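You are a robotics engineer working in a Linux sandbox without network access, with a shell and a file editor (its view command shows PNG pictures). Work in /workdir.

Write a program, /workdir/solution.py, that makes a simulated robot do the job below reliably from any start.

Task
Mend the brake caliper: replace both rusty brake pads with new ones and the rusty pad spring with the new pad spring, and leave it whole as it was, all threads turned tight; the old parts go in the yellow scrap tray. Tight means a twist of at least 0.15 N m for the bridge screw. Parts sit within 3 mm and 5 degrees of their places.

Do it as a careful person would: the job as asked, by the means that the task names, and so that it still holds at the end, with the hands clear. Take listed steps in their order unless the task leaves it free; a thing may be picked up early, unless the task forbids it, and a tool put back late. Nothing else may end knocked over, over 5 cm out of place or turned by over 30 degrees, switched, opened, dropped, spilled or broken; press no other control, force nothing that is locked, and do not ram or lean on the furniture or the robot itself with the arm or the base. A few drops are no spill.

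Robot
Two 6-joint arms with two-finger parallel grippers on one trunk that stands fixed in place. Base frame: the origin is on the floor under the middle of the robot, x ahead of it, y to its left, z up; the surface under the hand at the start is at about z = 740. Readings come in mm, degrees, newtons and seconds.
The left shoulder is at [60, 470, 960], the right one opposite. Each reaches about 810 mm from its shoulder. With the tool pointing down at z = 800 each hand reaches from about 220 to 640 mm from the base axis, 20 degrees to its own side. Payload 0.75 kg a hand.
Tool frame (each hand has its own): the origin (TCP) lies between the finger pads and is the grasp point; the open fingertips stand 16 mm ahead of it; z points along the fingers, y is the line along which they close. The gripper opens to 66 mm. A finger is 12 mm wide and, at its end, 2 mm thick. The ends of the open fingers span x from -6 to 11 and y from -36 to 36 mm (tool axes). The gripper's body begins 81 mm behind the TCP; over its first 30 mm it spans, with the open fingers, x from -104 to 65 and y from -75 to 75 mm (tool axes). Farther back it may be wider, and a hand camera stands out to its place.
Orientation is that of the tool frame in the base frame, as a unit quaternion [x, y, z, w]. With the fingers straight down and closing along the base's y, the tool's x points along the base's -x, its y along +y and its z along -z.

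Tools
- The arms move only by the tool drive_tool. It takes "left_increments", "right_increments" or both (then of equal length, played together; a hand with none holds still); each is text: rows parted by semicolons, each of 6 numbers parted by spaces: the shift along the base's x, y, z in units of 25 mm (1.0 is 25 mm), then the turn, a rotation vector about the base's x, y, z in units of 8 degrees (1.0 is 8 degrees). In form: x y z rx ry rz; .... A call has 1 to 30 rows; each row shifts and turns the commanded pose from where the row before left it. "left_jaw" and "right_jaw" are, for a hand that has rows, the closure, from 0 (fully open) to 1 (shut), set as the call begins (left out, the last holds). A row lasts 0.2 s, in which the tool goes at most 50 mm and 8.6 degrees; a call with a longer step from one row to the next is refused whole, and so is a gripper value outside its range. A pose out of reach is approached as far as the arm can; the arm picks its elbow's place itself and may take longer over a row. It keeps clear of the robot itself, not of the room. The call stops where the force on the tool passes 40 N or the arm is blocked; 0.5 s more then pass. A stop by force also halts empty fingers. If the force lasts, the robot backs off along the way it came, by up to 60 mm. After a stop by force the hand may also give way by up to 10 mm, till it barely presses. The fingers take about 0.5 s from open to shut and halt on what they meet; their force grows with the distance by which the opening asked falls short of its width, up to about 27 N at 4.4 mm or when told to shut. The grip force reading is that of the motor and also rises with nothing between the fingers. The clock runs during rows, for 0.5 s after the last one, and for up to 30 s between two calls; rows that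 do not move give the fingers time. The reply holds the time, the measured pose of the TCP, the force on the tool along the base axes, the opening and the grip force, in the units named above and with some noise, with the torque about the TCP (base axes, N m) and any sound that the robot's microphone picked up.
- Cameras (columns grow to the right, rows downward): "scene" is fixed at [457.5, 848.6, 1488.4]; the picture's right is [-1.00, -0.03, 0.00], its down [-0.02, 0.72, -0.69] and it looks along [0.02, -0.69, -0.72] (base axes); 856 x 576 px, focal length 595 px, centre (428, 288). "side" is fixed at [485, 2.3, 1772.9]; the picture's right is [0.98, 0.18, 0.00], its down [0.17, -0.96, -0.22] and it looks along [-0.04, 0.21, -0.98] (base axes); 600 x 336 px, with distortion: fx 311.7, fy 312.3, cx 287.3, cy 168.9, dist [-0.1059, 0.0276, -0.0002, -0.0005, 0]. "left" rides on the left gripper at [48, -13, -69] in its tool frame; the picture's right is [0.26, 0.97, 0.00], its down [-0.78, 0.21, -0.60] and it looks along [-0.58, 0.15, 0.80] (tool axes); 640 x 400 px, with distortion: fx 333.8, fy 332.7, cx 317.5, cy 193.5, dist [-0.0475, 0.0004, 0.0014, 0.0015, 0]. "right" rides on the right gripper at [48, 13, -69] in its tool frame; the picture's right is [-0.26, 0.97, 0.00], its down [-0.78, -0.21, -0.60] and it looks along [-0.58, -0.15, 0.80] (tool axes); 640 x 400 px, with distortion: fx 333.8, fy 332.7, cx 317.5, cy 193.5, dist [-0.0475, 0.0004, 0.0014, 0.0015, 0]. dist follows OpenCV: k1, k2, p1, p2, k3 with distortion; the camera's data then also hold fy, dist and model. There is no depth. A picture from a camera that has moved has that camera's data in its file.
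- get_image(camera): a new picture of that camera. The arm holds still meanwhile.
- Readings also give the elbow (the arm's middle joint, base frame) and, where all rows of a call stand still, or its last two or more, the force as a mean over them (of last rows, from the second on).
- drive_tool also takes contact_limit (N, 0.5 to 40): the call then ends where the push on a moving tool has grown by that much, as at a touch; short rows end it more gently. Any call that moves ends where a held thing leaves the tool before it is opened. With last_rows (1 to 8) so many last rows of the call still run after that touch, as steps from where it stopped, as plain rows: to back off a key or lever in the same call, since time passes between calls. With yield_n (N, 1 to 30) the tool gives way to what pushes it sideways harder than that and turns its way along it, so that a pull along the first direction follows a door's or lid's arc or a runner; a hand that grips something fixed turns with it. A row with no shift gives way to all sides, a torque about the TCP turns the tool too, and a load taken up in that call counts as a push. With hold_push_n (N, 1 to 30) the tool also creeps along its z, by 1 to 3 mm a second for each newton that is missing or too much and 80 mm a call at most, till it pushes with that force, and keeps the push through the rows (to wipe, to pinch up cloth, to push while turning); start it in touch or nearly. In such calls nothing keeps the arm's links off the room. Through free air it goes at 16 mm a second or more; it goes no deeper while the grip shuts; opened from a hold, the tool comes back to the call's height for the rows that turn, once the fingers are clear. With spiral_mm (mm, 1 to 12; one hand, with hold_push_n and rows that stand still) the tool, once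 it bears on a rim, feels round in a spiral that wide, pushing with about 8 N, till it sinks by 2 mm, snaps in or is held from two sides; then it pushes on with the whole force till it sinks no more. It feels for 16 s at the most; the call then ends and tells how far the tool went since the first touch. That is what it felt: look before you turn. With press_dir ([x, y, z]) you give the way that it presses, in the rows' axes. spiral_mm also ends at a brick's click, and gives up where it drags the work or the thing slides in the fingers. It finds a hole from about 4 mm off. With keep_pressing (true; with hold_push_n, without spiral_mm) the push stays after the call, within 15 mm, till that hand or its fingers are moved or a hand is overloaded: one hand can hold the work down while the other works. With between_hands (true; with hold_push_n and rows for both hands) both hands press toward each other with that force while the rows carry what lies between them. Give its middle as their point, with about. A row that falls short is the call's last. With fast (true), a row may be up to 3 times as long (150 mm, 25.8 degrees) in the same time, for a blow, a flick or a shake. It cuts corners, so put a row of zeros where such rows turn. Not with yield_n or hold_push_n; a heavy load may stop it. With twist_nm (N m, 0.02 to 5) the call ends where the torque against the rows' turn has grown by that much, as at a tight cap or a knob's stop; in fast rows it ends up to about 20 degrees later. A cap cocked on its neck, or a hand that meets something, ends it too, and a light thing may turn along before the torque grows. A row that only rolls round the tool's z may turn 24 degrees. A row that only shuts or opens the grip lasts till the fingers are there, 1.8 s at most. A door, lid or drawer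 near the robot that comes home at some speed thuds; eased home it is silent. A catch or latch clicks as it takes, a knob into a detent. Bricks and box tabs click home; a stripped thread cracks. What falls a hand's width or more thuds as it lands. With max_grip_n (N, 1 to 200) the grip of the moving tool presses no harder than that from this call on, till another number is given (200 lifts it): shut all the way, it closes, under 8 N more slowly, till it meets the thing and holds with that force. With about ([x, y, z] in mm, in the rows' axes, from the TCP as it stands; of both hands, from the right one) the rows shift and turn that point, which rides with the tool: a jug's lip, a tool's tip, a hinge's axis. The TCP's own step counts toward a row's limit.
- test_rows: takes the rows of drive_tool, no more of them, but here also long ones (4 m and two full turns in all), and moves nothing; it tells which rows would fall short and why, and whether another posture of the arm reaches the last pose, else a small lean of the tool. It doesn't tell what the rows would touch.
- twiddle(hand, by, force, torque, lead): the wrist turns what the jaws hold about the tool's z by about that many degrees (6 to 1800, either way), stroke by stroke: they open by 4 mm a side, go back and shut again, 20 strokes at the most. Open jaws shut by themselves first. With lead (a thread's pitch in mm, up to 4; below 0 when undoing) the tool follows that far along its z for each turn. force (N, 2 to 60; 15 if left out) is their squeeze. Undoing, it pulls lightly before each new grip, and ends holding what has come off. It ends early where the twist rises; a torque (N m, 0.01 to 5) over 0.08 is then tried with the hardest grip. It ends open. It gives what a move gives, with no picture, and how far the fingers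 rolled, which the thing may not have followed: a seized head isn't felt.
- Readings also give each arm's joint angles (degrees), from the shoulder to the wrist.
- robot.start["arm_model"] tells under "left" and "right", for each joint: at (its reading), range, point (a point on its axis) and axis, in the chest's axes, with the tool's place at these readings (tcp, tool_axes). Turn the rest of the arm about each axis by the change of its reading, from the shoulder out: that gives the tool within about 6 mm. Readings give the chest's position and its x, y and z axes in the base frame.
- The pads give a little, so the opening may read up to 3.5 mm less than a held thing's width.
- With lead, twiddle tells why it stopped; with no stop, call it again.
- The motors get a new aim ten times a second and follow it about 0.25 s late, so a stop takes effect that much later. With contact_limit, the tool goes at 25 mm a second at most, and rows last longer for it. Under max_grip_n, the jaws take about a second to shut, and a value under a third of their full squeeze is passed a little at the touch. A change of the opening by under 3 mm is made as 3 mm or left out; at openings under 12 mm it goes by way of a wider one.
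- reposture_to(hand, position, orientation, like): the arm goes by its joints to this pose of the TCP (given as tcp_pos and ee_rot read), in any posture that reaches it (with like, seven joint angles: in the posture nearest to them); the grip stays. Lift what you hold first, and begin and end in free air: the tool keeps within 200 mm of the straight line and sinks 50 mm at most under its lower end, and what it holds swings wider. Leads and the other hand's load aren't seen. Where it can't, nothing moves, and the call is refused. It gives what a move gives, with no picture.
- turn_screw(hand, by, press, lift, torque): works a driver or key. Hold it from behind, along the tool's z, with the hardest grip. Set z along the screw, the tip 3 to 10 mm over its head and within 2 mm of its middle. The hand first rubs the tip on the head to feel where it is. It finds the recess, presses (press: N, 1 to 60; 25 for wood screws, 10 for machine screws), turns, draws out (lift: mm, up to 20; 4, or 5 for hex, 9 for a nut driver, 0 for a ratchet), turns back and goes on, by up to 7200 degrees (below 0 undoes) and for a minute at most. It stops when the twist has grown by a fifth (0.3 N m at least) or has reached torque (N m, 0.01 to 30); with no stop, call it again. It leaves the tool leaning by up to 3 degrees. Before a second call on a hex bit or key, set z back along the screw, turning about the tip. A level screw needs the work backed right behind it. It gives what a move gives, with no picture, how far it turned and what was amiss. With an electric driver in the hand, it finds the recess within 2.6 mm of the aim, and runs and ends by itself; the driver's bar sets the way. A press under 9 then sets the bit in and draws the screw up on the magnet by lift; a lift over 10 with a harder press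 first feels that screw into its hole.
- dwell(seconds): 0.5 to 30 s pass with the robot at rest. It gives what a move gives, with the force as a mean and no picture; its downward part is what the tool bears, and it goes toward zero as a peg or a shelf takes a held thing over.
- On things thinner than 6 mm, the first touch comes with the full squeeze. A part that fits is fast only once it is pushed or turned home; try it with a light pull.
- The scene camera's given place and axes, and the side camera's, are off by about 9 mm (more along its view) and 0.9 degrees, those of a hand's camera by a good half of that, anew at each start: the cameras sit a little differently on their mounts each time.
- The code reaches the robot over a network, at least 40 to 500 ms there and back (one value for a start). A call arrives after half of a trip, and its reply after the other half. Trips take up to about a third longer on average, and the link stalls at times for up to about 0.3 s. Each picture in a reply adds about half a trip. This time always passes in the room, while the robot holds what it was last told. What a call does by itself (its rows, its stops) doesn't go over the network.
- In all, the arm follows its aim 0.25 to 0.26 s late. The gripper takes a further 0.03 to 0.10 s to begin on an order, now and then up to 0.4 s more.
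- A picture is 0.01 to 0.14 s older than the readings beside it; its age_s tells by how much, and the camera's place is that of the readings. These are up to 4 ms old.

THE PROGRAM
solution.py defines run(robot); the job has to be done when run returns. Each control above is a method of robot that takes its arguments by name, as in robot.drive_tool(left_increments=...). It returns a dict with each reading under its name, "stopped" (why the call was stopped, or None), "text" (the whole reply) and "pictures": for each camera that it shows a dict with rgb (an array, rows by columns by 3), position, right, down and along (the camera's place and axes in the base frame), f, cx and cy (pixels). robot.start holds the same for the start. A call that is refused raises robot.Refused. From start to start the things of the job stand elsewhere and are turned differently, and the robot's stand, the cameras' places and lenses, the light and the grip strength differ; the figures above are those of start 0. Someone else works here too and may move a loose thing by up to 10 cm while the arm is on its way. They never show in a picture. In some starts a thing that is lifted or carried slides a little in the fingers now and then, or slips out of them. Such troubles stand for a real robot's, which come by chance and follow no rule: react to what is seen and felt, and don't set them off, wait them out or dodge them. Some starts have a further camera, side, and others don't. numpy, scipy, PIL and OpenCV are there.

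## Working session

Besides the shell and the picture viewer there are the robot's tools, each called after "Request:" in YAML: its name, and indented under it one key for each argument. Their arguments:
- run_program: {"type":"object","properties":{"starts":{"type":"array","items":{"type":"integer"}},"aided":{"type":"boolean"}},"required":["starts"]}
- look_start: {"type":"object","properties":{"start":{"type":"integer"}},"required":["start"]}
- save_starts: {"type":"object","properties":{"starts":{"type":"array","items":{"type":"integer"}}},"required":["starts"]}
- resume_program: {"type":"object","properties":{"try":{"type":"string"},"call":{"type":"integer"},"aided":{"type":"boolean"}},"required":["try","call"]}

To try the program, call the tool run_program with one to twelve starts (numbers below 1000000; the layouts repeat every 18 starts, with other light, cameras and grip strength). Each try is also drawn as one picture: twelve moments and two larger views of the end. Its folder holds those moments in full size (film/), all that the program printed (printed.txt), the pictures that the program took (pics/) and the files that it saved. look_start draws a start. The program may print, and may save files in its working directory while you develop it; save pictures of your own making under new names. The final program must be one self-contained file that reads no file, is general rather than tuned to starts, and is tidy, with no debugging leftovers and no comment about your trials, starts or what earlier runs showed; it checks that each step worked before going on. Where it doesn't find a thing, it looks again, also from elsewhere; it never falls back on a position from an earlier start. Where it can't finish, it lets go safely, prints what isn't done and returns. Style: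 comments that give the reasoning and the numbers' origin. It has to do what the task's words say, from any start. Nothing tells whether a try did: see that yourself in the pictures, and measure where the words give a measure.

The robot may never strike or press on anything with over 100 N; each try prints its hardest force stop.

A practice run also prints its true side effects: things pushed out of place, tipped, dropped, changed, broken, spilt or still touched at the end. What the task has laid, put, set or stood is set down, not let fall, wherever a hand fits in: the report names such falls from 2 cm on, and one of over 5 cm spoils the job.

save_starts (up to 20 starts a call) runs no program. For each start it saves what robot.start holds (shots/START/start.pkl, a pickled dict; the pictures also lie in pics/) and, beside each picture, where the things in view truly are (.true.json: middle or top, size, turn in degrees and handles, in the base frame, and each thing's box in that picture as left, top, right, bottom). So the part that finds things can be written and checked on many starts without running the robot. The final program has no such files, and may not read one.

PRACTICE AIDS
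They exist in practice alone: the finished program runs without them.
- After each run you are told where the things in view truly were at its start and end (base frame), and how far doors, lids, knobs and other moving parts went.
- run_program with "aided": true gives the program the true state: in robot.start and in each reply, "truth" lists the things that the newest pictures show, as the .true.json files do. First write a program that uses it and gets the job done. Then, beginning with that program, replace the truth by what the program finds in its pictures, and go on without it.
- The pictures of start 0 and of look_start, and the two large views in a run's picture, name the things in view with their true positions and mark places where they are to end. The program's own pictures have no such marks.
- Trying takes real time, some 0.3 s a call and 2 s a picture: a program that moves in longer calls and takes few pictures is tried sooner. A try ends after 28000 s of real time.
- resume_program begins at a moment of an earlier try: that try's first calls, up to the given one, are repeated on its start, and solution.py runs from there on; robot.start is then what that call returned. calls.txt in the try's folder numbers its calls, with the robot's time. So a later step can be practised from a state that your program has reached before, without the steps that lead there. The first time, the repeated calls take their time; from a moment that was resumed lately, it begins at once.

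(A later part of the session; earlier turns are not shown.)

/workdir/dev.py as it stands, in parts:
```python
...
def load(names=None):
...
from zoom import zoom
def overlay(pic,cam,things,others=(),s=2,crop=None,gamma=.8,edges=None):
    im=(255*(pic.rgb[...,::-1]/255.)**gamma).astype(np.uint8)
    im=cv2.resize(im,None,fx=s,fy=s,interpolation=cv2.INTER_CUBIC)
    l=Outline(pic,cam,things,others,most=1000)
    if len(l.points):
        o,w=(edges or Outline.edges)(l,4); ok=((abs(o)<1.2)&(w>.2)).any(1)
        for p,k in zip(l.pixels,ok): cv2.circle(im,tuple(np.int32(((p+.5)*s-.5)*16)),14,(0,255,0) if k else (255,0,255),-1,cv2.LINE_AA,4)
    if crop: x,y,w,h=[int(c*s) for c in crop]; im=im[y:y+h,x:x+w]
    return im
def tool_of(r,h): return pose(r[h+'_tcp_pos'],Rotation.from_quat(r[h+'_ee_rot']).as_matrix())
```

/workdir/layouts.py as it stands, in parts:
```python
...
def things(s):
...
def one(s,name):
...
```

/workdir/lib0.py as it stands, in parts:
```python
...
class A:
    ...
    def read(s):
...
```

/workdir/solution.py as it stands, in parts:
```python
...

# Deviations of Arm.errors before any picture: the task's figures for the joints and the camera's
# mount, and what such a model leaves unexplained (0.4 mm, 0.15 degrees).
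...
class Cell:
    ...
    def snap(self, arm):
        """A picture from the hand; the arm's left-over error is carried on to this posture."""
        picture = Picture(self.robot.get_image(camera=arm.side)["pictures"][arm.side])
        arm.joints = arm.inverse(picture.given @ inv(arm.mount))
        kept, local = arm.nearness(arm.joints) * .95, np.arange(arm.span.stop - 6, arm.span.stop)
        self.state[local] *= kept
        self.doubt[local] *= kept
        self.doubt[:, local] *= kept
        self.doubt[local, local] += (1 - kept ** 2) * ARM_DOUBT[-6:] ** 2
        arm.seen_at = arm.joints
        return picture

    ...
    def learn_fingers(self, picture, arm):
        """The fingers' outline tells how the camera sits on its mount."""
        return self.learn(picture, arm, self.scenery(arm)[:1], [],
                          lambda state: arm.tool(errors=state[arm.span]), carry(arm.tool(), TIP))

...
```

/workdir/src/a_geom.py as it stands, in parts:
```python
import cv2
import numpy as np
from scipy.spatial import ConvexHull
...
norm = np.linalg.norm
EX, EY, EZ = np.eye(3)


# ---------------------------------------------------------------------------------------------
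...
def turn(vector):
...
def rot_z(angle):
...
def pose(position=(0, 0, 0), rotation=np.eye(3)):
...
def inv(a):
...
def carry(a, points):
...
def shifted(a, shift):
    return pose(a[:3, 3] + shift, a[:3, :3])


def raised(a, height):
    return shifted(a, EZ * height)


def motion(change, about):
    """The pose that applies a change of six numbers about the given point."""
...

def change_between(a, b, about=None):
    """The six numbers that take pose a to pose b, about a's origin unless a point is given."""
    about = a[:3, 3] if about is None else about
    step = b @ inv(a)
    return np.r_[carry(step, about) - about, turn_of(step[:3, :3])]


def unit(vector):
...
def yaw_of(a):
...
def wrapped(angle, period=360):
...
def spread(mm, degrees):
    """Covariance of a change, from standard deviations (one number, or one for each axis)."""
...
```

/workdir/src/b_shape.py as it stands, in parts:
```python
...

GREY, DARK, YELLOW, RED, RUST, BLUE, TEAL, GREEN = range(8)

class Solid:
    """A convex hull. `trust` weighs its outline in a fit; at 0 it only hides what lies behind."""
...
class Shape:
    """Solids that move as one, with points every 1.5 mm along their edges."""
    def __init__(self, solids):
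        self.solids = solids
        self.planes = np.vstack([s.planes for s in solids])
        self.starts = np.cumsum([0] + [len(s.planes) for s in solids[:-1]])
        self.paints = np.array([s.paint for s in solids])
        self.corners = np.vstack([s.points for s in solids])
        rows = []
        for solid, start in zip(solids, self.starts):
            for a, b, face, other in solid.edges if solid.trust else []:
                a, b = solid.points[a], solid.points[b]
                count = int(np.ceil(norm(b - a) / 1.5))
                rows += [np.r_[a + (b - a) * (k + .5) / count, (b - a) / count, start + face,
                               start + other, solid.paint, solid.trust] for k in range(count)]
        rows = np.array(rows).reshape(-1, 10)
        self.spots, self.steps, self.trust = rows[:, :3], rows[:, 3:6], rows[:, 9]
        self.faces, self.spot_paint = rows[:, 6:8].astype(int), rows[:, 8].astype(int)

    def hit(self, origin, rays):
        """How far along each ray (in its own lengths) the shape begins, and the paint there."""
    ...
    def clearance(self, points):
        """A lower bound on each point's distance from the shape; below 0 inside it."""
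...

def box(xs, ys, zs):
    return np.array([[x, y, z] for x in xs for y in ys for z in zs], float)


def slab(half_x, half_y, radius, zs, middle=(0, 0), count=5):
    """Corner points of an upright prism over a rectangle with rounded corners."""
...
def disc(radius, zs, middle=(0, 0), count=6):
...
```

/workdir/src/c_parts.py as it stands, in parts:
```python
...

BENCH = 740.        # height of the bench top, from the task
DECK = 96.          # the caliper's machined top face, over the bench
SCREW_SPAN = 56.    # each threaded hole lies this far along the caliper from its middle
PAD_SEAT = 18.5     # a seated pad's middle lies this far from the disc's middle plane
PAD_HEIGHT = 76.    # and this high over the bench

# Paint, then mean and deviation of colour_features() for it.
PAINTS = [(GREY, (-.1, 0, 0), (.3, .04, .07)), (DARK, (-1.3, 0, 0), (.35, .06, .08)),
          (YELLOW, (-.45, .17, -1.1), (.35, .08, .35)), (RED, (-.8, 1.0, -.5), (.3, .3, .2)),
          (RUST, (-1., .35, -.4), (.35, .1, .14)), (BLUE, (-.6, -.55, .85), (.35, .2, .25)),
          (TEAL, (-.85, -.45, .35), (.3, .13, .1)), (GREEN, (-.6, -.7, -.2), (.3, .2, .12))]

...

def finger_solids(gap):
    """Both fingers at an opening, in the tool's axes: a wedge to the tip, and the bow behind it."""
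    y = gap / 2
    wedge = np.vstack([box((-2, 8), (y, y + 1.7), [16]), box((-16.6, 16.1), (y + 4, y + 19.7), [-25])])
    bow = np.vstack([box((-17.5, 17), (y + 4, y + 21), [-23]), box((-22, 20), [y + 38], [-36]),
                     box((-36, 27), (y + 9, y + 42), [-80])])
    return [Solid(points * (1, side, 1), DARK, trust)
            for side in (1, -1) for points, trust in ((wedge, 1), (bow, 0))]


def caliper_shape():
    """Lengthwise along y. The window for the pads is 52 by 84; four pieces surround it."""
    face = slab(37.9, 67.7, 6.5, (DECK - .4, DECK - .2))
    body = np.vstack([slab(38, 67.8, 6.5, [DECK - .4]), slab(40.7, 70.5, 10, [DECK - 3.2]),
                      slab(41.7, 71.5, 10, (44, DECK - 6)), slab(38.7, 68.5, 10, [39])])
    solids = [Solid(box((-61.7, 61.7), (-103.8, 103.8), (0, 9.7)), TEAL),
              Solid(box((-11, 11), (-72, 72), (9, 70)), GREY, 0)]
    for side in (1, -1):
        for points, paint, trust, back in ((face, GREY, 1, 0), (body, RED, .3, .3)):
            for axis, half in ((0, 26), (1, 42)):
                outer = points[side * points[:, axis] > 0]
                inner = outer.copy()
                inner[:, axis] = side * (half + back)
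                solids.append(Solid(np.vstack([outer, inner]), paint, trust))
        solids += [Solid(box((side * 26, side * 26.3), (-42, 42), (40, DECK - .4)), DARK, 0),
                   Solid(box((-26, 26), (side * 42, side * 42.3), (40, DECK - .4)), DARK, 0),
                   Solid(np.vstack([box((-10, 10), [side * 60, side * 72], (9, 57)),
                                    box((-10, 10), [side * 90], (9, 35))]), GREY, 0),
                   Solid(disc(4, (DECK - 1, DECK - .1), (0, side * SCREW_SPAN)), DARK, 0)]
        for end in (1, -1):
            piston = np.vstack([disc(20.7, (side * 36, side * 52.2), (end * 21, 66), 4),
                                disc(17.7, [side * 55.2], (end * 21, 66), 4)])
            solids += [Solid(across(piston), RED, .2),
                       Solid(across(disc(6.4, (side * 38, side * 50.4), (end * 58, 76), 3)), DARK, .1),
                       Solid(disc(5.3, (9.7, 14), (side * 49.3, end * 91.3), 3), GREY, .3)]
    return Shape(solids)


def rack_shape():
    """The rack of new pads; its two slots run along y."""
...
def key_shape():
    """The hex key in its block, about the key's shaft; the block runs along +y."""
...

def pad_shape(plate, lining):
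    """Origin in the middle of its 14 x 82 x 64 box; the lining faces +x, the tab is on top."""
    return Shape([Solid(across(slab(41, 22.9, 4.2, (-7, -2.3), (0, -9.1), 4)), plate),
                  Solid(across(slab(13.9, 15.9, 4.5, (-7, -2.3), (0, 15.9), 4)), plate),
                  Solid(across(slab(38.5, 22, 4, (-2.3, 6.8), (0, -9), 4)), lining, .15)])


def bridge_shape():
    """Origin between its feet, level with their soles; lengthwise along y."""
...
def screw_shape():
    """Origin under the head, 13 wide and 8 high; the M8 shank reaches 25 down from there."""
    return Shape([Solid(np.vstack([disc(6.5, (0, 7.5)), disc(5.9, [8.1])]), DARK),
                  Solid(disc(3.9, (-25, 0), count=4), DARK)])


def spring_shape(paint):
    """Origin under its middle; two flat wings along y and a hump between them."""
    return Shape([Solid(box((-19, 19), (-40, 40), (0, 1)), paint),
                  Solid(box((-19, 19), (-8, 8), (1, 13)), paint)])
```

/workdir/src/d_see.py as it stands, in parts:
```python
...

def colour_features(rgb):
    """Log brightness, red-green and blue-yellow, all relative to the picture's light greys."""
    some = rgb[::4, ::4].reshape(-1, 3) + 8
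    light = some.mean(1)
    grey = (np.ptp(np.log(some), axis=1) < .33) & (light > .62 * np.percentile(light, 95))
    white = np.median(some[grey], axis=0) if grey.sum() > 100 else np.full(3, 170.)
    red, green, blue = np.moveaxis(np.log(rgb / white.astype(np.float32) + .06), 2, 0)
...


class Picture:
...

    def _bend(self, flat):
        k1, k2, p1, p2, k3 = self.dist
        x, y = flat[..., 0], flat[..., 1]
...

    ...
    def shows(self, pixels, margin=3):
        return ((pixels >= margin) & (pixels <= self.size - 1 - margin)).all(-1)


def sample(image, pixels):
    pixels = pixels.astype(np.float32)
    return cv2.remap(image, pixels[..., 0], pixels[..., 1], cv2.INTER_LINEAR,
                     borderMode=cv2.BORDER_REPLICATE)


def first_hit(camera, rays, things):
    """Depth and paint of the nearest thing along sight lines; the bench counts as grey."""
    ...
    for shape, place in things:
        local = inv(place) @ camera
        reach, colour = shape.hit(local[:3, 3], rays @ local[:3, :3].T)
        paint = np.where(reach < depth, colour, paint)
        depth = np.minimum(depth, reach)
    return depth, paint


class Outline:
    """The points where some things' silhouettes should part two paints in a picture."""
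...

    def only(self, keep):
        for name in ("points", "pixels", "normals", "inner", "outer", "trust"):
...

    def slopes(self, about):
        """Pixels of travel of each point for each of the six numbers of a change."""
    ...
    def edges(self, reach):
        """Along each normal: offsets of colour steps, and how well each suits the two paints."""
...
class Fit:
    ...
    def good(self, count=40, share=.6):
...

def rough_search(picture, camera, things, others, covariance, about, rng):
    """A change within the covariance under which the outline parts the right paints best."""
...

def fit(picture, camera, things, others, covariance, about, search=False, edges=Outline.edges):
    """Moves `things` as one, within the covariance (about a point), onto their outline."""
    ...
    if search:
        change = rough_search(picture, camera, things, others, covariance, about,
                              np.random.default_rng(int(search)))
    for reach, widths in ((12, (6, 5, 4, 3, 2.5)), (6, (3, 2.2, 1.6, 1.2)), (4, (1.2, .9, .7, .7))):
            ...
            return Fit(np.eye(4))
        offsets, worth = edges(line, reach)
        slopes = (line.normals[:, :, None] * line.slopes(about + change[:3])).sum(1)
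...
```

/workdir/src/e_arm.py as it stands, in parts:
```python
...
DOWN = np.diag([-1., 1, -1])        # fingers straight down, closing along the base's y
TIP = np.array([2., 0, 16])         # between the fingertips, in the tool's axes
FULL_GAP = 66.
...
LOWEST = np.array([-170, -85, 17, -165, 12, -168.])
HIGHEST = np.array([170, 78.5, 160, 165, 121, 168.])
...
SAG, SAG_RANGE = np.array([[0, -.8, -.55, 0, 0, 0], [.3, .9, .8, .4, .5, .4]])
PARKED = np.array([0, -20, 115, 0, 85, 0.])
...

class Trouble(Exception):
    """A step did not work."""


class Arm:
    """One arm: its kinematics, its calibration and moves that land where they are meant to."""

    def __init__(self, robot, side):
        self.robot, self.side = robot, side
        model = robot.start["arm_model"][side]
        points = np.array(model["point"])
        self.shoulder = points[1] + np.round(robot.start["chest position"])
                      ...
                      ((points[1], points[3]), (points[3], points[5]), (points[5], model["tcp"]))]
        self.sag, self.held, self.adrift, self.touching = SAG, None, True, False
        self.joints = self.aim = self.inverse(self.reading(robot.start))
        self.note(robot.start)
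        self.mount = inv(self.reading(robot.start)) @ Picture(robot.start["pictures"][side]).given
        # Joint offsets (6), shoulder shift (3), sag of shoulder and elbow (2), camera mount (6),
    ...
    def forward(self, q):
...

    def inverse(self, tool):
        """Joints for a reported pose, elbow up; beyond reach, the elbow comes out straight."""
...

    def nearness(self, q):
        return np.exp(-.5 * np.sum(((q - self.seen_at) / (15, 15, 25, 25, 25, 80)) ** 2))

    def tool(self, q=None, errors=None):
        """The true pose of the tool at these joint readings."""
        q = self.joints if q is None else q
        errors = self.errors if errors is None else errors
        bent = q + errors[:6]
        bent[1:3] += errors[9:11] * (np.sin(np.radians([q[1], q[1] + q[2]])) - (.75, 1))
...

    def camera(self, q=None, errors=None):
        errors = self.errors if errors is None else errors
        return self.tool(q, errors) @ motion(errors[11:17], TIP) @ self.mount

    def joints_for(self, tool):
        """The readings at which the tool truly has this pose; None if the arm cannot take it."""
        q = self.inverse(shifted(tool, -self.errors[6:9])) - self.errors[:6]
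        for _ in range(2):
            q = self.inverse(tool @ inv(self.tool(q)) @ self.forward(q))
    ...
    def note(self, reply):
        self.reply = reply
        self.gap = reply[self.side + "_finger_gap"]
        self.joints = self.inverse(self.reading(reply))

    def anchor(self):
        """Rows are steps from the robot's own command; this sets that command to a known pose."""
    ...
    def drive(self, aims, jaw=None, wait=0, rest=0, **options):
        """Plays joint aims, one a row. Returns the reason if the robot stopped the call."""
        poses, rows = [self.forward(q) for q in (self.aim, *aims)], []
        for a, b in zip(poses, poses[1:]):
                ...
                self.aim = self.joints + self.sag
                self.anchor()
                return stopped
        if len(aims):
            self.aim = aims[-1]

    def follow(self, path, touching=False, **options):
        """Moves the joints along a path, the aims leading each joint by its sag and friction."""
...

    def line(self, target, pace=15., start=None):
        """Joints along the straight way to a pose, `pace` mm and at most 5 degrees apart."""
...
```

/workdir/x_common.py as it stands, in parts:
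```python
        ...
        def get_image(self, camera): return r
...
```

```bash
cd /workdir; mkdir -p old && cp -r src old/src1 && python3 - <<'EOF'
import re
def sub(f,a,b,n=1):
    s=open(f).read(); assert s.count(a)>=1,(f,a); open(f,'w').write(s.replace(a,b) if n==0 else s.replace(a,b,n))
sub('src/a_geom.py','import cv2\n','from functools import lru_cache\n\nimport cv2\n')
sub('src/a_geom.py','EX, EY, EZ = np.eye(3)\n','EX, EY, EZ = np.eye(3)\nORIGIN = np.zeros(3)\n')
sub('src/a_geom.py','''    return pose(a[:3, 3] + shift, a[:3, :3])


def raised(a, height):
    return shifted(a, EZ * height)


def motion(change, about):''','''    return pose(shift) @ a


def raised(a, height):
    return shifted(a, EZ * height)


def backed(tool, distance):
    """The tool drawn back along its fingers."""
    return tool @ pose((0, 0, -distance))


def motion(change, about=ORIGIN):''')
sub('src/a_geom.py','''def change_between(''','''def turned(a, vector, about):
    return motion(np.r_[ORIGIN, vector], about) @ a


def change_between(''')
sub('src/b_shape.py','GREY, DARK, YELLOW, RED, RUST, BLUE, TEAL, GREEN = range(8)','GREY, DARK, YELLOW, RED, RUST, BLUE, TEAL, GREEN, STEEL = range(9)')
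sub('src/b_shape.py','''        self.corners = np.vstack([s.points for s in solids])
        rows = []
''','''        self.corners = np.vstack([s.points for s in solids])
        self.middle = (self.corners.min(0) + self.corners.max(0)) / 2
        self.radius = norm(self.corners - self.middle, axis=1).max()
        rows = []
''')
sub('src/b_shape.py','''def box(xs''','''def joined(*members):
    """One shape from several, each given with its place."""
    return Shape([Solid(carry(place, solid.points), solid.paint, solid.trust)
                  for shape, place in members for solid in shape.solids])


def box(xs''')
s=open('src/c_parts.py').read()
s=s.replace('''BENCH = 740.        # height of the bench top, from the task
''','''BENCH = 740.        # height of the bench top, from the task
''').replace('''PAD_HEIGHT = 76.    # and this high over the bench
''','''PAD_HEIGHT = 76.    # and this high over the bench
SPRING_SEAT = 90.   # the spring lies on the pads' shoulders, between their tabs
HEAD_SEAT = 112.    # a tight screw's head bears on the bridge at this height
PITCH = 1.25        # M8
SCREW_FREE = 7.7    # a screw that has left its thread stands this much higher
TRAY_FLOOR = 4.
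''')
a=s.index('def finger_solids');b=s.index('def caliper_shape')
s=s[:a]+'''@lru_cache(maxsize=200)
def finger_shape(gap):
    """Both fingers at an opening, in the tool's axes: a wedge to the tip, and the bow behind it."""
    y = gap / 2
    wedge = np.vstack([box((-2, 8), (y, y + 1.7), [16]), box((-16.6, 16.1), (y + 4, y + 19.7), [-25])])
    bow = np.vstack([box((-17.5, 17), (y + 4, y + 21), [-23]), box((-22, 20), [y + 38], [-36]),
                     box((-36, 27), (y + 9, y + 42), [-80])])
    return Shape([Solid(points * (1, side, 1), DARK, trust)
                  for side in (1, -1) for points, trust in ((wedge, 1), (bow, 0))])


@lru_cache(maxsize=70)
def hand_shape(gap):
    """The fingers, the gripper's body as the task gives it, and the camera's housing."""
    return Shape([*(Solid(solid.points, DARK) for solid in finger_shape(gap).solids),
                  Solid(box((-104, 65), (-75, 75), (-81, -130)), DARK),
                  Solid(box((30, 80), (-38, 38), (-54, -100)), DARK)])


def stand_shape():
    """The table that the arms stand on; it is higher than the bench."""
    return Shape([Solid(box((-200, 235), (-700, 700), (0, 150)), DARK, 0)])


def ring(points, axis_halves, paint, trust, back=0.):
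    """Four solids that make up a convex body with an upright rectangular opening through it."""
    solids = []
    for side in (1, -1):
        for axis, half in enumerate(axis_halves):
            outer = points[side * points[:, axis] > 0]
            inner = outer.copy()
            inner[:, axis] = side * (half + back)
            solids.append(Solid(np.vstack([outer, inner]), paint, trust))
    return solids


'''+s[b:]
s=s.replace('''              Solid(box((-11, 11), (-72, 72), (9, 70)), GREY, 0)]
    for side in (1, -1):
        for points, paint, trust, back in ((face, GREY, 1, 0), (body, RED, .3, .3)):
            for axis, half in ((0, 26), (1, 42)):
                outer = points[side * points[:, axis] > 0]
                inner = outer.copy()
                inner[:, axis] = side * (half + back)
                solids.append(Solid(np.vstack([outer, inner]), paint, trust))
''','''              Solid(box((-10.5, 10.5), (-72, 72), (9, 74)), GREY, 0),
              *ring(face, (26, 42), GREY, 1), *ring(body, (26.3, 42.3), RED, .3)]
    for side in (1, -1):
''').replace("def ring(points, axis_halves, paint, trust, back=0.):","def ring(points, halves, paint, trust):").replace("enumerate(axis_halves)","enumerate(halves)").replace("side * (half + back)","side * half")
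s=s.replace('''                   Solid(disc(4, (DECK - 1, DECK - .1), (0, side * SCREW_SPAN)), DARK, 0)]''','''                   Solid(disc(5.5, (DECK - 1, DECK + 4), (0, side * SCREW_SPAN), 3), GREY, 0)]''')
s=s.replace('''def pad_shape''','''def tray_shape():
    """Lengthwise along y."""
    body = np.vstack([slab(85, 110, 18, (2, 38)), slab(83, 108, 16, (0, 40))])
    return Shape([Solid(slab(80, 105, 14, (0, TRAY_FLOOR)), YELLOW, 0), *ring(body, (77, 102), YELLOW, 1)])


def pad_shape''')
s=s.replace("Solid(disc(3.9, (-25, 0), count=4), DARK)","Solid(disc(3.5, (-25, 0), count=4), DARK, .5)")
a=s.index('def spring_shape')
s=s[:a]+'''def spring_shape(paint):
    """Origin under its middle. A bent sheet: two flat wings along y and a hump between them."""
    solids = [Solid(box((-19, 19), (-8.2, 8.2), (11.8, 12.6)), paint)]
    for side in (1, -1):
        wall = np.vstack([box((-19, 19), (9.9, 10.7), [0]), box((-19, 19), (7.4, 8.2), [12.6])])
        solids += [Solid(points * (1, side, 1), paint) for points in (wall, box((-19, 19), (10.6, 40), (0, .8)))]
    return Shape(solids)
'''
open('src/c_parts.py','w').write(s)

s=open('src/d_see.py').read()
a=s.index('def colour_features');b=s.index('    def _bend')
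s=s[:a]+'''def on_plane(camera, rays, height):
    """Where sight lines meet a level plane."""
    rays = rays @ camera[:3, :3].T
    return camera[:3, 3] + rays * (height - camera[2, 3]) / np.minimum(rays[..., 2:], -1e-3)


def over_bench(points):
    return (points[..., 0] > 250) & (points[..., 0] < 850) & (abs(points[..., 1]) < 680)


class Picture:
    """A picture, its lens, and for each paint a map of how likely each pixel is to show it."""

    def __init__(self, data, cast=None):
        self.rgb = np.asarray(data["rgb"], np.float32)
        self.size = np.array(self.rgb.shape[1::-1])
        self.given = camera_pose(data)
        self.focal = np.array([data["f"], data.get("fy", data["f"])], float)
        self.centre = np.array([data["cx"], data["cy"]], float)
        self.dist = np.array(data.get("dist", np.zeros(5)), float)
        self.grid = np.stack(np.meshgrid(np.arange(2, self.size[0], 4), np.arange(2, self.size[1], 4)), -1)
        self.cast = cast
        features = self._colour_features()
        odds = np.zeros((STEEL + 1, *self.rgb.shape[:2]), np.float32)
        for paint, mean, deviation in PAINTS:
            miss = (((features - np.float32(mean)) / np.float32(deviation)) ** 2).sum(2)
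            odds[paint] = (1 + miss / 6) ** -4.5 / np.prod(deviation)
        self.paint = odds / odds.sum(0)
        # Bright steel shines from dark grey to white, but always about 0.09 bluer than the bench.
        tint = cv2.GaussianBlur(features[..., 2], (0, 0), .9)
        self.paint[STEEL] = self.paint[GREY] * np.clip(np.minimum(tint - .03, .24 - tint) / .035, 0, 1)

    def _colour_features(self):
        """Log brightness, red-green and blue-yellow, all relative to the bench's grey."""
        logs = np.log(self.rgb[2::4, 2::4] + 10)
        light = logs.mean(2)
        grey = (np.ptp(logs, axis=2) < .33) & (light >= np.percentile(light, 95) - .45)
        if self.cast is None:
            bench = grey & over_bench(on_plane(self.given, self.rays(self.grid), BENCH))
            self.cast = np.median((logs - light[..., None])[bench], axis=0) if bench.any() else np.zeros(3)
        white = self.cast + (np.median(light[grey]) if grey.sum() > 100 else np.log(180))
        logs = np.log(cv2.GaussianBlur(self.rgb, (0, 0), .7) + 10) - np.float32(white - .05)
        red, green, blue = np.moveaxis(logs, 2, 0)
        return np.dstack([(red + green + blue) / 3, red - green, blue - (red + green) / 2])

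'''+s[b:]
s=s.replace('''def on_plane(''','''def camera_pose(data):
    axes = np.array([data["right"], data["down"], data["along"]], float).T
    return pose(data["position"], Rotation.from_matrix(axes).as_matrix())


def on_plane(''')
s=s.replace('''        return ((pixels >= margin) & (pixels <= self.size - 1 - margin)).all(-1)
''','''        return ((pixels >= margin) & (pixels <= self.size - 1 - margin)).all(-1)

    def uncovered(self, camera, things):
        """For every fourth pixel, whether none of the things shows there."""
        depth = first_hit(camera, self.rays(self.grid.reshape(-1, 2)), things)[0]
        return np.isinf(depth).reshape(self.grid.shape[:2])
''')
s=s.replace('''        reach, colour = shape.hit(local[:3, 3], rays @ local[:3, :3].T)
        paint = np.where(reach < depth, colour, paint)
        depth = np.minimum(depth, reach)
''','''        turned_rays = rays @ local[:3, :3].T
        off = norm(np.cross(unit(turned_rays), shape.middle - local[:3, 3]), axis=1)
        near = np.flatnonzero(off < shape.radius)
        if len(near):
            reach, colour = shape.hit(local[:3, 3], turned_rays[near])
            paint[near] = np.where(reach < depth[near], colour, paint[near])
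            depth[near] = np.minimum(depth[near], reach)
''')
a=s.index('    def only(self');b=s.index('    def slopes(')
s=s[:a]+s[b:]
a=s.index('def rough_search');b=s.index('def fit(')
s=s[:a]+'''def contrast(line, paints, free, pixels, side):
    """For trial places of an outline's points: how well they part their paints, summed."""
    score, valid = 0, True
    for sign in (-1, 1):
        x, y = np.moveaxis(np.rint(pixels + sign * side * line.normals).astype(int), -1, 0)
        valid &= free[(y // 4 + 1).clip(0, free.shape[0] - 1), (x // 4 + 1).clip(0, free.shape[1] - 1)]
        x, y = x.clip(0, paints.shape[2] - 1), y.clip(0, paints.shape[1] - 1)
        score = score - sign * (paints[line.inner, y, x] - .5 * paints[line.outer, y, x])
    return (score * valid).sum(-1)


def blurred(paints, blur):
    return np.array([cv2.GaussianBlur(paint, (0, 0), blur) for paint in paints])


def rough_search(picture, camera, things, others, covariance, about):
    """A change within the covariance under which the outline parts the right paints best."""
    line = Outline(picture, camera, things, margin=-70, most=200, side=4)
    if len(line.points) < 10:
        return np.zeros(6)
    free, chance = np.pad(picture.uncovered(camera, others), 1), np.random.default_rng(0)
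    slopes, root = line.slopes(about), np.linalg.cholesky(covariance)
    mean, scatter = np.zeros(6), 1.3 * np.eye(6)
    for blur, counts in ((4, (3000, 1000)), (2.5, (600, 600)), (1.5, (400, 400))):
        paints = blurred(picture.paint, blur)
        for count in counts:
            draws = mean + chance.standard_normal((count, 6)) @ scatter.T
            pixels = line.pixels + np.tensordot(draws @ root.T, slopes, (1, 2))
            score = contrast(line, paints, free, pixels, blur + 1) - .4 * (draws ** 2).sum(1)
            best = draws[np.argsort(-score)[:25]]
            mean = best[:10].mean(0)
            scatter = np.linalg.cholesky(np.cov(best.T) + .1 * scatter @ scatter.T)
    return root @ best[0]


'''+s[b:]
s=s.replace("search=False, edges=Outline.edges):","search=False):").replace('''        change = rough_search(picture, camera, things, others, covariance, about,
                              np.random.default_rng(int(search)))''','''        change = rough_search(picture, camera, things, others, covariance, about)''').replace("edges(line, reach)","line.edges(reach)")
s+='''

def patches(picture, camera, paint, height, size, free):
    """Points on a level plane where a paint gathers over about `size` mm, the strongest first."""
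    points = np.stack(np.meshgrid(np.arange(250, 850, 4.), np.arange(-680, 680, 4.), [height]), -1)[:, :, 0]
    local = carry(inv(camera), points)
    pixels = picture.pixels(local)
    shown = picture.paint[paint] * cv2.resize(np.float32(free), tuple(picture.size))
    seen = sample(cv2.GaussianBlur(shown, (0, 0), 1), pixels) * picture.shows(pixels) * (local[..., 2] > 30)
    gathered = cv2.GaussianBlur(np.float32(seen), (0, 0), size / 12)
    peaks = (gathered == cv2.dilate(gathered, np.ones((9, 9)))) & (gathered > max(.04, .2 * gathered.max()))
    return points[peaks][np.argsort(-gathered[peaks])]


def hunt(picture, camera, shape, paint, rests, others):
    """Places on the bench where the shape, in one of its resting poses, fits; the best first."""
    free = picture.uncovered(camera, others)
    marked = np.vstack([solid.points for solid in shape.solids if solid.paint == paint])
    size = np.ptp(marked, axis=0).prod() ** (1 / 3)
    steps = np.linspace(-1, 1, 15) * (8 + .3 * size)
    shifts = np.array([[x, y] for x in steps for y in steps])
    height = carry(rests[0], marked.mean(0))[2]
    paints, trials = blurred(picture.paint, 1.5), []
    for point in patches(picture, camera, paint, height, size, free)[:6]:
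        for rest in rests:
            place = shifted(rest, (point - carry(rest, marked.mean(0))) * (1, 1, 0))
            line = Outline(picture, camera, [(shape, place)], margin=-40, most=100, side=2)
            if len(line.points) >= 12:
                pixels = line.pixels + np.tensordot(shifts, line.slopes(point)[..., :2], (1, 2))
                score = contrast(line, paints, np.pad(free, 1), pixels, 2.5) / (len(line.points) + 10)
                trials.append((score.max(), shifted(place, np.r_[shifts[score.argmax()], 0])))
    found = []
    for _, place in sorted(trials, key=lambda trial: -trial[0])[:4]:
        about = carry(place, shape.middle)
        result = fit(picture, camera, [(shape, place)], others, spread((6, 6, 4), (1, 1, 8)), about)
        if result.good(14, .6):
            found.append((result.share - 3 / result.count, result.step @ place))
    return sorted(found, key=lambda entry: -entry[0])
'''
open('src/d_see.py','w').write(s)
EOF
sed -i 's/Picture(robot.start\["pictures"\]\[side\]).given/camera_pose(robot.start["pictures"][side])/' src/e_arm.py
sed -i 's/edges=None):/):/; s/(edges or Outline.edges)(l,4)/l.edges(4)/' dev.py
cat > t_hunt.py <<'EOF'
from dev import *
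from layouts import one
import time
R=lambda ys:[pose((0,0,BENCH),rot_z(y)) for y in ys]
pad=pad_shape(BLUE,DARK)
SH=dict(cal=(joined((caliper_shape(),np.eye(4)),(bridge_shape(),pose((0,0,DECK)))),RED,R(range(0,180,15))),
 rack=(joined((rack_shape(),np.eye(4)),*[(pad,pose((x,0,36))) for x in (-27,27)]),BLUE,R(range(0,180,15))),
 tray=(tray_shape(),YELLOW,R(range(0,180,15))),key=(key_shape(),GREEN,R(range(0,360,20))),spring=(spring_shape(STEEL),STEEL,R(range(0,180,15))))
for s in map(int,sys.argv[2:]) if len(sys.argv)>2 else range(18):
    st=pickle.load(open('shots/%d/start.pkl'%s,'rb'));p=Picture(st['pictures'][sys.argv[1]]);c=np.array(one(s,'pad bridge')['centre'][:2]);sp=one(s,'new pad spring')
    T=dict(cal=(*c,0),rack=(*(c+(50,-260)),0),tray=(*(c+(10,280)),2),key=(*(c+(-155,-314)),0),spring=(*sp['centre'][:2],sp['yaw']+90))
    others=[(stand_shape(),pose((0,0,BENCH)))];out=[];t0=time.time()
    if sys.argv[1] in('left','right'): others.append((finger_shape(66),tool_of(st,sys.argv[1])))
    for n,(sh,m,r) in SH.items():
        f=hunt(p,p.given,sh,m,r,others)
        if f:
            pl=f[0][1];others.append((sh,pl));out.append('%s %.2f %4d %4d'%(n,f[0][0],norm(pl[:2,3]-T[n][:2]),wrapped(yaw_of(pl)-T[n][2],360 if n=='key' else 180)))
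        else: out.append(n+' '*15)
    print('%2d'%s,' | '.join(out),'%.0fs'%(time.time()-t0))
EOF
python3 t_hunt.py scene
```

```text
 0 cal 0.97    9    0 | rack 0.71   12    0 | tray 0.90   12    0 | key                | spring                2s
 1 cal 0.94   17    0 | rack 0.75   20    0 | tray 0.91   17    0 | key                | spring 0.78   19   -1 2s
 2 cal 0.89   13    0 | rack 0.93   14    0 | tray 0.94   13    0 | key 0.95   17    0 | spring 0.91   13    0 2s
 3 cal 0.96   13    0 | rack 0.94   16    0 | tray 0.80    5    0 | key 0.92   16    0 | spring 0.87   12    0 2s
 4 cal 0.89   25   -1 | rack 0.76   34    0 | tray 0.73   22   -1 | key                | spring 0.87   32    0 2s
 5 cal 0.87   16    0 | rack 0.80   14    0 | tray 0.61   51    0 | key 0.90   15    0 | spring 0.94   18    0 2s
 6 cal 0.85   12    0 | rack 0.96   11    0 | tray 0.91   13   -1 | key 0.96   13    0 | spring 0.89   13    0 3s
 7 cal 0.91    9    0 | rack 0.99    8    0 | tray 0.90    9    0 | key 0.95    8    0 | spring 0.77   12    0 3s
 8 cal 0.93    8    0 | rack 0.80   18    2 | tray 0.85   13    0 | key 0.82   28 -178 | spring 0.88   18    0 3s
 9 cal 0.78   23    0 | rack 0.77   22    0 | tray                | key 0.92   20    0 | spring 0.88   22    0 3s
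10 cal 0.82   19   -1 | rack 0.87   44    3 | tray 0.79   10    0 | key 0.71   46  179 | spring 0.84   32    0 3s
11 cal 0.95   19    0 | rack 0.79   38    0 | tray 0.90   19    0 | key 0.77   40    0 | spring 0.77   25    2 2s
12 cal 0.95   11    0 | rack 0.88   10    0 | tray 0.75   20    0 | key 0.96    6    0 | spring 0.93    8    0 3s
13 cal 0.84   10    0 | rack 0.80    7    0 | tray                | key 0.91    5    0 | spring                2s
14 cal 0.94   10    0 | rack 0.88   10   -1 | tray 0.90    2    0 | key 0.88   13 -179 | spring 0.71    7    0 2s
15 cal 0.94   16    0 | rack 0.93   27    0 | tray 0.87   10    0 | key 0.88   23    0 | spring 0.80   26    1 2s
16 cal 0.93    7    0 | rack 0.91   17    2 | tray 0.89   10    0 | key                | spring 0.78   19    0 3s
17 cal 0.87   18    0 | rack 0.73   17    0 | tray 0.72   25    0 | key 0.93   15   -1 | spring 0.92   21    0 3s
```

```bash
cd /workdir; python3 - <<'EOF'
s=open('src/e_arm.py').read()
s=s.replace("TIP = np.array([2., 0, 16])         # between","TIP = np.array([3., 0, 16])         # between")
s=s.replace('''class Trouble(Exception):
    """A step did not work."""
''','''class Trouble(Exception):
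    """A step did not work."""


class Lost(Trouble):
    """A thing is not where it was believed to be."""

    def __init__(self, thing, how):
        super().__init__("the %s %s" % (thing.name, how))
        self.thing = thing
''')
a=s.index('    def inverse');b=s.index('    def nearness')
s=s[:a]+'''    def inverse(self, tools):
        """Joints for one or many reported poses, elbow up; beyond reach it comes out straight."""
        upper, fore, hand = self.links
        wrist = tools[..., :3, 3] - hand * tools[..., :3, 2] - self.shoulder
        far = norm(wrist, axis=-1)
        rise, inner, bend = np.arccos(np.clip(
            [wrist[..., 2] / far, (far ** 2 + upper ** 2 - fore ** 2) / (2 * upper * far),
             (far ** 2 - upper ** 2 - fore ** 2) / (2 * upper * fore)], -1, 1))
        azimuth, pitch = np.arctan2(wrist[..., 1], wrist[..., 0]), rise - inner + bend
        ca, sa, cp, sp = np.cos(azimuth), np.sin(azimuth), np.cos(pitch), np.sin(pitch)
        forearm = np.array([[ca * cp, sa * cp, -sp], [-sa, ca, 0 * ca], [ca * sp, sa * sp, cp]])
        m = np.einsum("ij...,...jk->ik...", forearm, tools[..., :3, :3])
        return np.degrees(np.stack([azimuth, rise - inner, bend, np.arctan2(m[1, 2], m[0, 2]),
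                                    np.arccos(np.clip(m[2, 2], -1, 1)), np.arctan2(m[2, 1], -m[2, 0])], -1))

    def rough_joints(self, tools):
        return self.inverse(shifted(tools, -self.errors[6:9])) - self.errors[:6]

    def strain(self, tools):
        """How ill poses suit the arm: its aim scatters as it stretches and as the hand leans."""
        q = self.rough_joints(tools)
        lean = np.degrees(np.arccos(np.clip(-tools[..., 2, 2], -1, 1)))
        cost = (np.clip(50 - q[..., 2], 0, None) / 11) ** 2 + (lean / 22) ** 2 + (q[..., 5] / 200) ** 2
        return np.where(((q > LOWEST + 5) & (q < HIGHEST - 5)).all(-1), cost, np.inf)

'''+s[b:]
s=s.replace('''    def tool(self, q=None, errors=None):
        """The true pose of the tool at these joint readings."""
        q = self.joints if q is None else q
        errors = self.errors if errors is None else errors
''','''    def place(self, q=None):
        """The true pose of the tool at these joint readings."""
        q, errors = self.joints if q is None else q, self.errors
''')
s=s.replace('''    def camera(self, q=None, errors=None):
        errors = self.errors if errors is None else errors
        return self.tool(q, errors) @ motion(errors[11:17], TIP) @ self.mount
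''','''    def camera(self, tool=None):
        return (self.place() if tool is None else tool) @ motion(self.errors[11:17], TIP) @ self.mount
''')
s=s.replace("self.inverse(shifted(tool, -self.errors[6:9])) - self.errors[:6]\n        for _","self.rough_joints(tool)\n        for _")
s=s.replace('self.tool(','self.place(')
s=s.replace('''        self.sag, self.held, self.adrift, self.touching = SAG, None, True, False
''','''        self.sag, self.held, self.adrift, self.touching = SAG, None, True, False
        self.base = None
''')
s=s.replace('''        self.gap = reply[self.side + "_finger_gap"]
''','''        self.gap = reply[self.side + "_finger_gap"]
''')
s=s.replace('''                self.anchor()
                return stopped
''','''                self.anchor()
                if self.held and "left the tool" in stopped:
                    raise Lost(self.held, "slipped out of the fingers")
                return stopped
''')
s=s.replace('''        poses, rows = [self.forward(q)''','''        if self.adrift:
            self.anchor()
        poses, rows = [self.forward(q)''')
a=s.index('    def line(')
s=s[:a]+'''    def path_through(self, poses):
        path = [self.joints_for(tool) for tool in poses]
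        if any(q is None for q in path):
            raise Trouble("the %s arm cannot reach %s" % (self.side, poses[-1][:3, 3].round()))
        return path

    def glide(self, target, pace=8., **options):
        """Goes straight to a pose, in rows of `pace` mm and at most half as many degrees."""
        start = self.place()
        change = change_between(start, target)
        count = int(max(norm(change[:3]), 2 * norm(change[3:])) / pace) + 1
        poses = [motion(change * (k + 1) / count, start[:3, 3]) @ start for k in range(count)]
        return self.follow(self.path_through(poses), **options)

    def miss(self, target, point=TIP):
        """How far a point of the tool is from where the target pose puts it, and the turn left."""
        tool = self.place()
        return change_between(tool, target, carry(tool, point))

    def settle(self, target, sideways=1., upright=1.5, point=TIP, tries=6):
        """Nudges the tool in free air until it is at the pose; friction leaves it short at first."""
        for _ in range(tries):
            miss, tool = self.miss(target, point), self.place()
            if norm(miss[:2]) < sideways and abs(miss[2]) < upright and norm(miss[3:]) < 1.2:
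                return True
            miss[3:] *= norm(miss[3:]) > 1
            self.glide(motion(miss, carry(tool, point)) @ tool, 10)
        return False

    def lower(self, target, enough=1.5, point=TIP, presses=(1, 4, 7)):
        """Sinks to a pose against light contact, and tells how far above it the tool stays.

        The arm gives about 2 mm for each newton, so aiming 7 mm too deep is still a light push."""
        for press in presses:
            self.glide(raised(target, -press), 3, touching=True)
            high = -self.miss(target, point)[2]
            if high < enough:
                break
        return high

    def open_to(self, gap):
        self.drive([], jaw=1 - gap / FULL_GAP, rest=2)

    def shut(self):
        self.drive([], jaw=1, rest=4)
'''
open('src/e_arm.py','w').write(s)
EOF
cat > src/f_cell.py <<'EOF'


# ---------------------------------------------------------------------------------------------
# What the program believes about the work cell, and how pictures correct it.
# ---------------------------------------------------------------------------------------------

# Deviations of Arm.errors before any picture: the task's figures for the joints and the camera's
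# mount, and what such a model leaves unexplained (0.4 mm, 0.15 degrees).
ARM_DOUBT = np.r_[1.2, 1.2, 1.5, 3, 3, 3, 4, 4, 3, .7, .7, 6, 4, 6, .4, .4, .4, .4, .4, .4, .15, .15, .15]
SURE = spread(.05, .05)


def standing(mm, degrees):
    """The doubt about a thing that rests on a level surface."""
    return spread((mm, mm, .3), (.2, .2, degrees))


class Thing:
    """A shape on a base: a fixture, another part, a hand, or (None) the bench.

    `local` is its pose in the base's axes, None while unknown; `errors` corrects that pose."""

    def __init__(self, name, shape, paint=None, rests=()):
        self.name, self.shape, self.paint, self.rests = name, shape, paint, rests
        self.base = self.local = None
        self.errors = np.zeros(6)

    def place(self):
        local = self.local @ motion(self.errors)
        return self.base.place() @ local if self.base else local

    def on(self, base):
        return inv(base.place()) @ self.place()

    def known(self):
        return self.local is not None and (not isinstance(self.base, Thing) or self.base.known())

    def lineage(self):
        """Itself and all that carries it."""
        chain = [self]
        while chain[-1].base:
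            chain.append(chain[-1].base)
        return chain


class Cell:
    """A Kalman filter over both arms' errors and the poses of all things."""

    def __init__(self, robot, things):
        self.robot, self.things = robot, things
        self.arms = [Arm(robot, side) for side in ("left", "right")]
        for arm in self.arms:
            arm.fingers = Thing("fingers", None)
            arm.fingers.base, arm.fingers.local = arm, np.eye(4)
        members = [*self.arms, *things, *(arm.fingers for arm in self.arms)]
        ends = np.cumsum([len(member.errors) for member in members])
        self.state, self.doubt = np.zeros(ends[-1]), np.zeros((ends[-1], ends[-1]))
        for member, end in zip(members, ends):
            member.span = np.arange(end - len(member.errors), end)
            member.errors = self.state[member.span[0]:end]
        for arm in self.arms:
            self.doubt[arm.span, arm.span] = ARM_DOUBT ** 2
        self.casts = {name: Picture(data).cast for name, data in robot.start["pictures"].items()}

    def put(self, thing, base, local, doubt):
        """Starts the belief about a thing afresh; the doubt is about its own axes."""
        thing.base, thing.local, thing.errors[:] = base, local, 0
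        self.doubt[thing.span] = self.doubt[:, thing.span] = 0
        self.doubt[np.ix_(thing.span, thing.span)] = doubt

    def widen(self, thing, doubt):
        self.doubt[np.ix_(thing.span, thing.span)] += doubt

    def forget(self, thing):
        self.put(thing, None, None, SURE)

    def riders(self, thing):
        return [other for other in self.things if other.known() and thing in other.lineage()]

    def scenery(self, arm=None, without=()):
        """All that is known to be there, with the arm's own fingers."""
        if arm:
            arm.fingers.shape = finger_shape(round(arm.gap, 1))
        return [(thing.shape, thing.place()) for thing in self.things + ([arm.fingers] if arm else [])
                if thing.known() and thing not in without]

    def picture(self, camera):
        return Picture(self.robot.get_image(camera=camera)["pictures"][camera], self.casts[camera])

    def snap(self, arm):
        """A picture from the hand; the arm's left-over error is carried on to this posture."""
        picture = self.picture(arm.side)
        arm.joints = arm.inverse(picture.given @ inv(arm.mount))
        kept, local = arm.nearness(arm.joints) * .95, arm.span[-6:]
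        self.state[local] *= kept
        self.doubt[local] *= kept
        self.doubt[:, local] *= kept
        self.doubt[local, local] += (1 - kept ** 2) * ARM_DOUBT[-6:] ** 2
        arm.seen_at = arm.joints
        return picture

    def learn(self, picture, arm, thing, along=(), count=30, share=.6):
        """Fits a thing's outline, with that of the things `along`, and corrects the state by it.

        Returns False, and changes nothing, if the picture does not show it about there."""
        others = [] if thing is arm.fingers else self.scenery(arm, (thing, *along))
        camera, place = arm.camera(), thing.place()
        about = carry(place, thing.shape.middle)
        slopes = np.zeros((6, len(self.state)))
        for k in np.unique(np.concatenate([member.span for member in (arm, *thing.lineage())])):
            self.state[k] += .01
            slopes[:, k] = 100 * change_between(place, camera @ inv(arm.camera()) @ thing.place(), about)
            self.state[k] -= .01
        expected = slopes @ self.doubt @ slopes.T + spread(.1, .05)
        unsure = np.sqrt(np.trace(expected[:3, :3])) * picture.focal[0] / norm(about - camera[:3, 3])
        result = fit(picture, camera, [(each.shape, each.place()) for each in (thing, *along)], others,
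                     expected, about, search=unsure > 6)
        change = change_between(np.eye(4), result.step, about)
        if not result.good(count, share) or change @ np.linalg.solve(expected, change) > 60:
            return False
        gain = self.doubt @ slopes.T @ np.linalg.inv(expected)
        self.state += gain @ change
        self.doubt -= gain @ (expected - result.covariance) @ gain.T
        return True

    def learn_fingers(self, picture, arm):
        """The fingers' outline tells how the camera sits on its mount."""
        arm.fingers.shape = finger_shape(round(arm.gap, 1))
        return self.learn(picture, arm, arm.fingers)
EOF
cat > src/g_move.py <<'EOF'


# ---------------------------------------------------------------------------------------------
# Getting about without touching anything, and looking at things.
# ---------------------------------------------------------------------------------------------

STAND = (stand_shape(), pose((0, 0, BENCH)))
# Bench points to look at in turn when a thing has to be searched for all over.
LOOKOUTS = [(x, y) for x in (400, 600) for y in (-130, 130, -390, 390)]


def cheapest(costs, allowed, most=300):
    """The lowest finite cost in an array whose index passes a test, and that index."""
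    for flat in np.argsort(costs, axis=None)[:most]:
        index = np.unravel_index(flat, costs.shape)
        if np.isfinite(costs[index]) and allowed(*index):
            return costs[index], index
    return np.inf, None


def leaning(arm, point, lean, yaw):
    """The fingertips at a point, the hand leaning back toward its shoulder, then turned about it."""
    out = unit((point - arm.shoulder) * (1, 1, 0))
    axes = turn(np.cross(out, EZ) * lean) @ rot_z(np.degrees(np.arctan2(out[1], out[0]))) @ DOWN
    return turned(pose(point - axes @ TIP, axes), EZ * yaw, point)


def sweep(start, goal, pace):
    """Joints along the even way from start to goal; a pace of 6 is about 50 mm a row."""
    count = int(abs(goal - start) @ (1.2, 1.2, 1, 1, 1, .8) / pace) + 1
    return [start + (goal - start) * (k + 1) / count for k in range(count)]


class Mover(Cell):
    def __init__(self, robot, things):
        super().__init__(robot, things)
        self.busy, self.album = None, []
        self.floor = BENCH + 150    # until all is found the hands stay above everything on the bench

    def gaps(self, points, obstacles):
        """How far each point is from the bench, the stand and the obstacles (60 if farther)."""
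        gaps = np.minimum(points[:, 2] - self.floor, 60)
        for shape, place in (STAND, *obstacles):
            local = carry(inv(place), points)
            near = norm(local - shape.middle, axis=1) < shape.radius + 60
            if near.any():
                gaps[near] = np.minimum(gaps[near], shape.clearance(local[near]))
        return gaps

    def room(self, tool, gap, obstacles, close_work=False):
        """The least distance between the hand and anything else.

        For close work it is counted beyond a margin that grows from 0 at the tips to 7 mm."""
        hand = hand_shape(round(gap))
        points = np.vstack([hand.corners, hand.spots[::5]])
        margin = np.clip((TIP[2] - points[:, 2] - 8) / 5, 0, 7) * close_work
        least = (self.gaps(carry(tool, points), obstacles) - margin).min()
        for shape, place in obstacles:
            corners = carry(inv(tool) @ place, shape.corners[::3])
            corners = corners[corners[:, 2] < -50]
            least = min(least, hand.clearance(corners).min(initial=60) - 7 * close_work)
        return least

    def use(self, arm):
        """Only one arm is over the bench at a time."""
        if self.busy not in (None, arm):
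            self.go(self.busy, PARKED)
        self.busy = arm

    def go(self, arm, goal):
        """Goes to joint angles, over as high an arch as the things in between call for."""
        load = self.riders(arm.held) if arm.held else []
        obstacles = self.scenery(without=load)
        cargo = np.vstack([[TIP], *(carry(thing.on(arm), thing.shape.corners) for thing in load)])

        def room(q):
            tool = arm.place(q)
            return min(self.room(tool, arm.gap, obstacles), self.gaps(carry(tool, cargo), obstacles).min())

        start, pace = arm.joints, 4 if load else 6
        needed = min(20, room(start) - 3, room(goal) - 3)
        for lift in (0, 4, 8, 13, 20, 30):
            # Raising the upper arm lifts the hand, and the wrist makes up for its tilt.
            high = [np.clip(q + (0, -lift, 0, 0, lift, 0), LOWEST, HIGHEST) for q in (start, goal)]
            path = sweep(start, high[0], 3) + sweep(*high, pace) + sweep(high[1], goal, 3)
            if all(room(q) >= needed for q in path):
                stopped = arm.follow(path if lift else path[1:-1])
                if stopped:
                    raise Trouble("the %s arm was stopped on its way: %s" % (arm.side, stopped))
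                return
        raise Trouble("the %s arm has no free way" % arm.side)

    def travel(self, arm, tool):
        self.use(arm)
        self.go(arm, arm.path_through([tool])[0])

    def view(self, point, distance, bearing=0, arms=None):
        """Takes a hand to where its camera sees a point from about this bearing, unhidden."""
        arms, obstacles = arms or self.arms, self.scenery(without=[arm.held for arm in self.arms])
        rolls, leans = np.arange(-140, 141, 20), (0, 12, 24, 36)
        # The fingers fill the picture's lower half, so the point is put 12 degrees above its middle.
        sight = distance * unit(np.array([.05, -.22, 1]))

        def viewpoint(arm, lean, roll):
            axes = pose(rotation=leaning(arm, point, lean, 0)[:3, :3] @ rot_z(-roll))
            return shifted(axes, point - carry(arm.camera(axes), sight))

        def allowed(a, *index):
            tool = tools[(a, *index)]
            hidden = first_hit(arms[a].camera(tool), sight[None], obstacles)[0][0] < 1 - 45 / distance
            return not hidden and self.room(tool, arms[a].gap, obstacles) > (60 if arms[a].held else 25) - 1

        tools = np.array([[[viewpoint(arm, lean, roll) for roll in rolls] for lean in leans] for arm in arms])
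        costs = np.array([arm.strain(each) / 3 + 2 * (arm is not self.busy) for arm, each in zip(arms, tools)])
        _, index = cheapest(costs + ((rolls - bearing) / 35) ** 2, allowed)
        if index is None:
            raise Trouble("no hand can look at %s" % point.round())
        arm = arms[index[0]]
        self.travel(arm, tools[index])
        return arm

    def inspect(self, thing, distance, bearing=0, arms=None, along=()):
        """Looks at a thing with a hand's camera. Returns whether it is there."""
        top = carry(thing.place(), np.vstack([thing.shape.corners, thing.shape.middle]))
        arm = self.view(np.r_[top[-1, :2], top[:, 2].max()], distance, bearing, arms)
        picture = self.snap(arm)
        seen = self.learn(picture, arm, thing, along)
        if distance >= 200 and not arm.held:
            self.album.append((picture.paint[GREY] - picture.paint[STEEL] > .6, picture.lens, arm.camera()))
        return seen

    def lookouts(self, last):
        """Pictures to search in, with the camera's pose, what may hide things, and the error (mm)."""
        if last is not None:
            for bearing in (-60, 60):
                yield from self.lookout(last, 300, bearing)
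        for name in sorted(set(self.casts) - {"left", "right"}):
            if self.busy and not self.busy.held:
                self.go(self.busy, PARKED)
            picture = self.picture(name)
            yield picture, picture.given, [STAND, *self.scenery()], 20
        for bearing in (0, 80, -80):
            for spot in LOOKOUTS:
                yield from self.lookout(spot, 380, bearing)

    def lookout(self, spot, distance, bearing):
        holding = [arm for arm in self.arms if arm.held]
        try:
            arm = self.view(np.r_[spot[:2], BENCH], distance, bearing, holding)
        except Trouble:
            return
        picture = self.snap(arm)
        yield picture, arm.camera(), [STAND, *self.scenery(arm)], 15

    def find(self, thing, fitted=(), tries=30):
        """Searches the bench for a thing, and confirms it from nearer by.

        `fitted` lists the parts that sit in it, each with its place there."""
        last = thing.place()[:3, 3] if thing.known() else None
        self.forget(thing)
        for part, local in fitted:
            self.put(part, thing, local, SURE)
        whole = joined((thing.shape, np.eye(4)), *((part.shape, local) for part, local in fitted))
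        for _, (picture, camera, others, error) in zip(range(tries), self.lookouts(last)):
            for _, place in hunt(picture, camera, whole, thing.paint, thing.rests, others)[:1]:
                self.put(thing, None, level(place, thing.rests), upright_doubt(place, error, 3))
                holding = [arm for arm in self.arms if arm.held]
                try:
                    if self.inspect(thing, 200 + 1.2 * whole.radius, 0, holding, [part for part, _ in fitted]):
                        return True
                except Trouble:
                    pass
                self.forget(thing)
        return False

    def bare(self, points):
        """Whether some earlier picture showed nothing but bench at all these points."""
        for grey, lens, camera in self.album:
            pixels = lens.pixels(carry(inv(camera), points))
            if lens.shows(pixels).all() and grey[tuple(np.int32(pixels.T[::-1]))].mean() > .97:
                return True
        return False


def level(place, rests):
    """The resting pose nearest to a fitted one, at its spot and heading."""
    rest = max(rests, key=lambda each: each[2, :3] @ place[2, :3])
    return pose(np.r_[place[:2, 3], rest[2, 3]], rot_z(yaw_of(place @ inv(rest))) @ rest[:3, :3])


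def upright_doubt(place, mm, degrees):
    """The doubt about a thing on the bench, in its own axes, whichever of its sides is up."""
    axes = np.kron(np.eye(2), place[:3, :3])
    return axes.T @ standing(mm, degrees) @ axes
EOF
python3 - <<'EOF'
s=open('/workdir/src/d_see.py').read()
a=s.index('class Picture:');b=s.index('def sample(')
body=s[a:b]
i=body.index('    def _bend');j=body.index('    def uncovered')
lens='''class Lens:
    def __init__(self, data):
        self.size = np.array(np.shape(data["rgb"])[1::-1])
        self.focal = np.array([data["f"], data.get("fy", data["f"])], float)
        self.centre = np.array([data["cx"], data["cy"]], float)
        self.dist = np.array(data.get("dist", np.zeros(5)), float)

'''+body[i:j].rstrip()+'\n\n\n'
pic=body[:i]+body[j:]
pic=pic.replace('class Picture:\n    """A picture, its lens, and','class Picture(Lens):\n    """A picture, and')
k=pic.index('        self.rgb =');l=pic.index('        self.grid =')
pic=pic[:k]+'''        super().__init__(data)
        self.rgb, self.given, self.lens = np.asarray(data["rgb"], np.float32), camera_pose(data), Lens(data)
'''+pic[l:]
open('/workdir/src/d_see.py','w').write(s[:a]+lens+pic+s[b:])
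EOF
```

```text
(no output)
```

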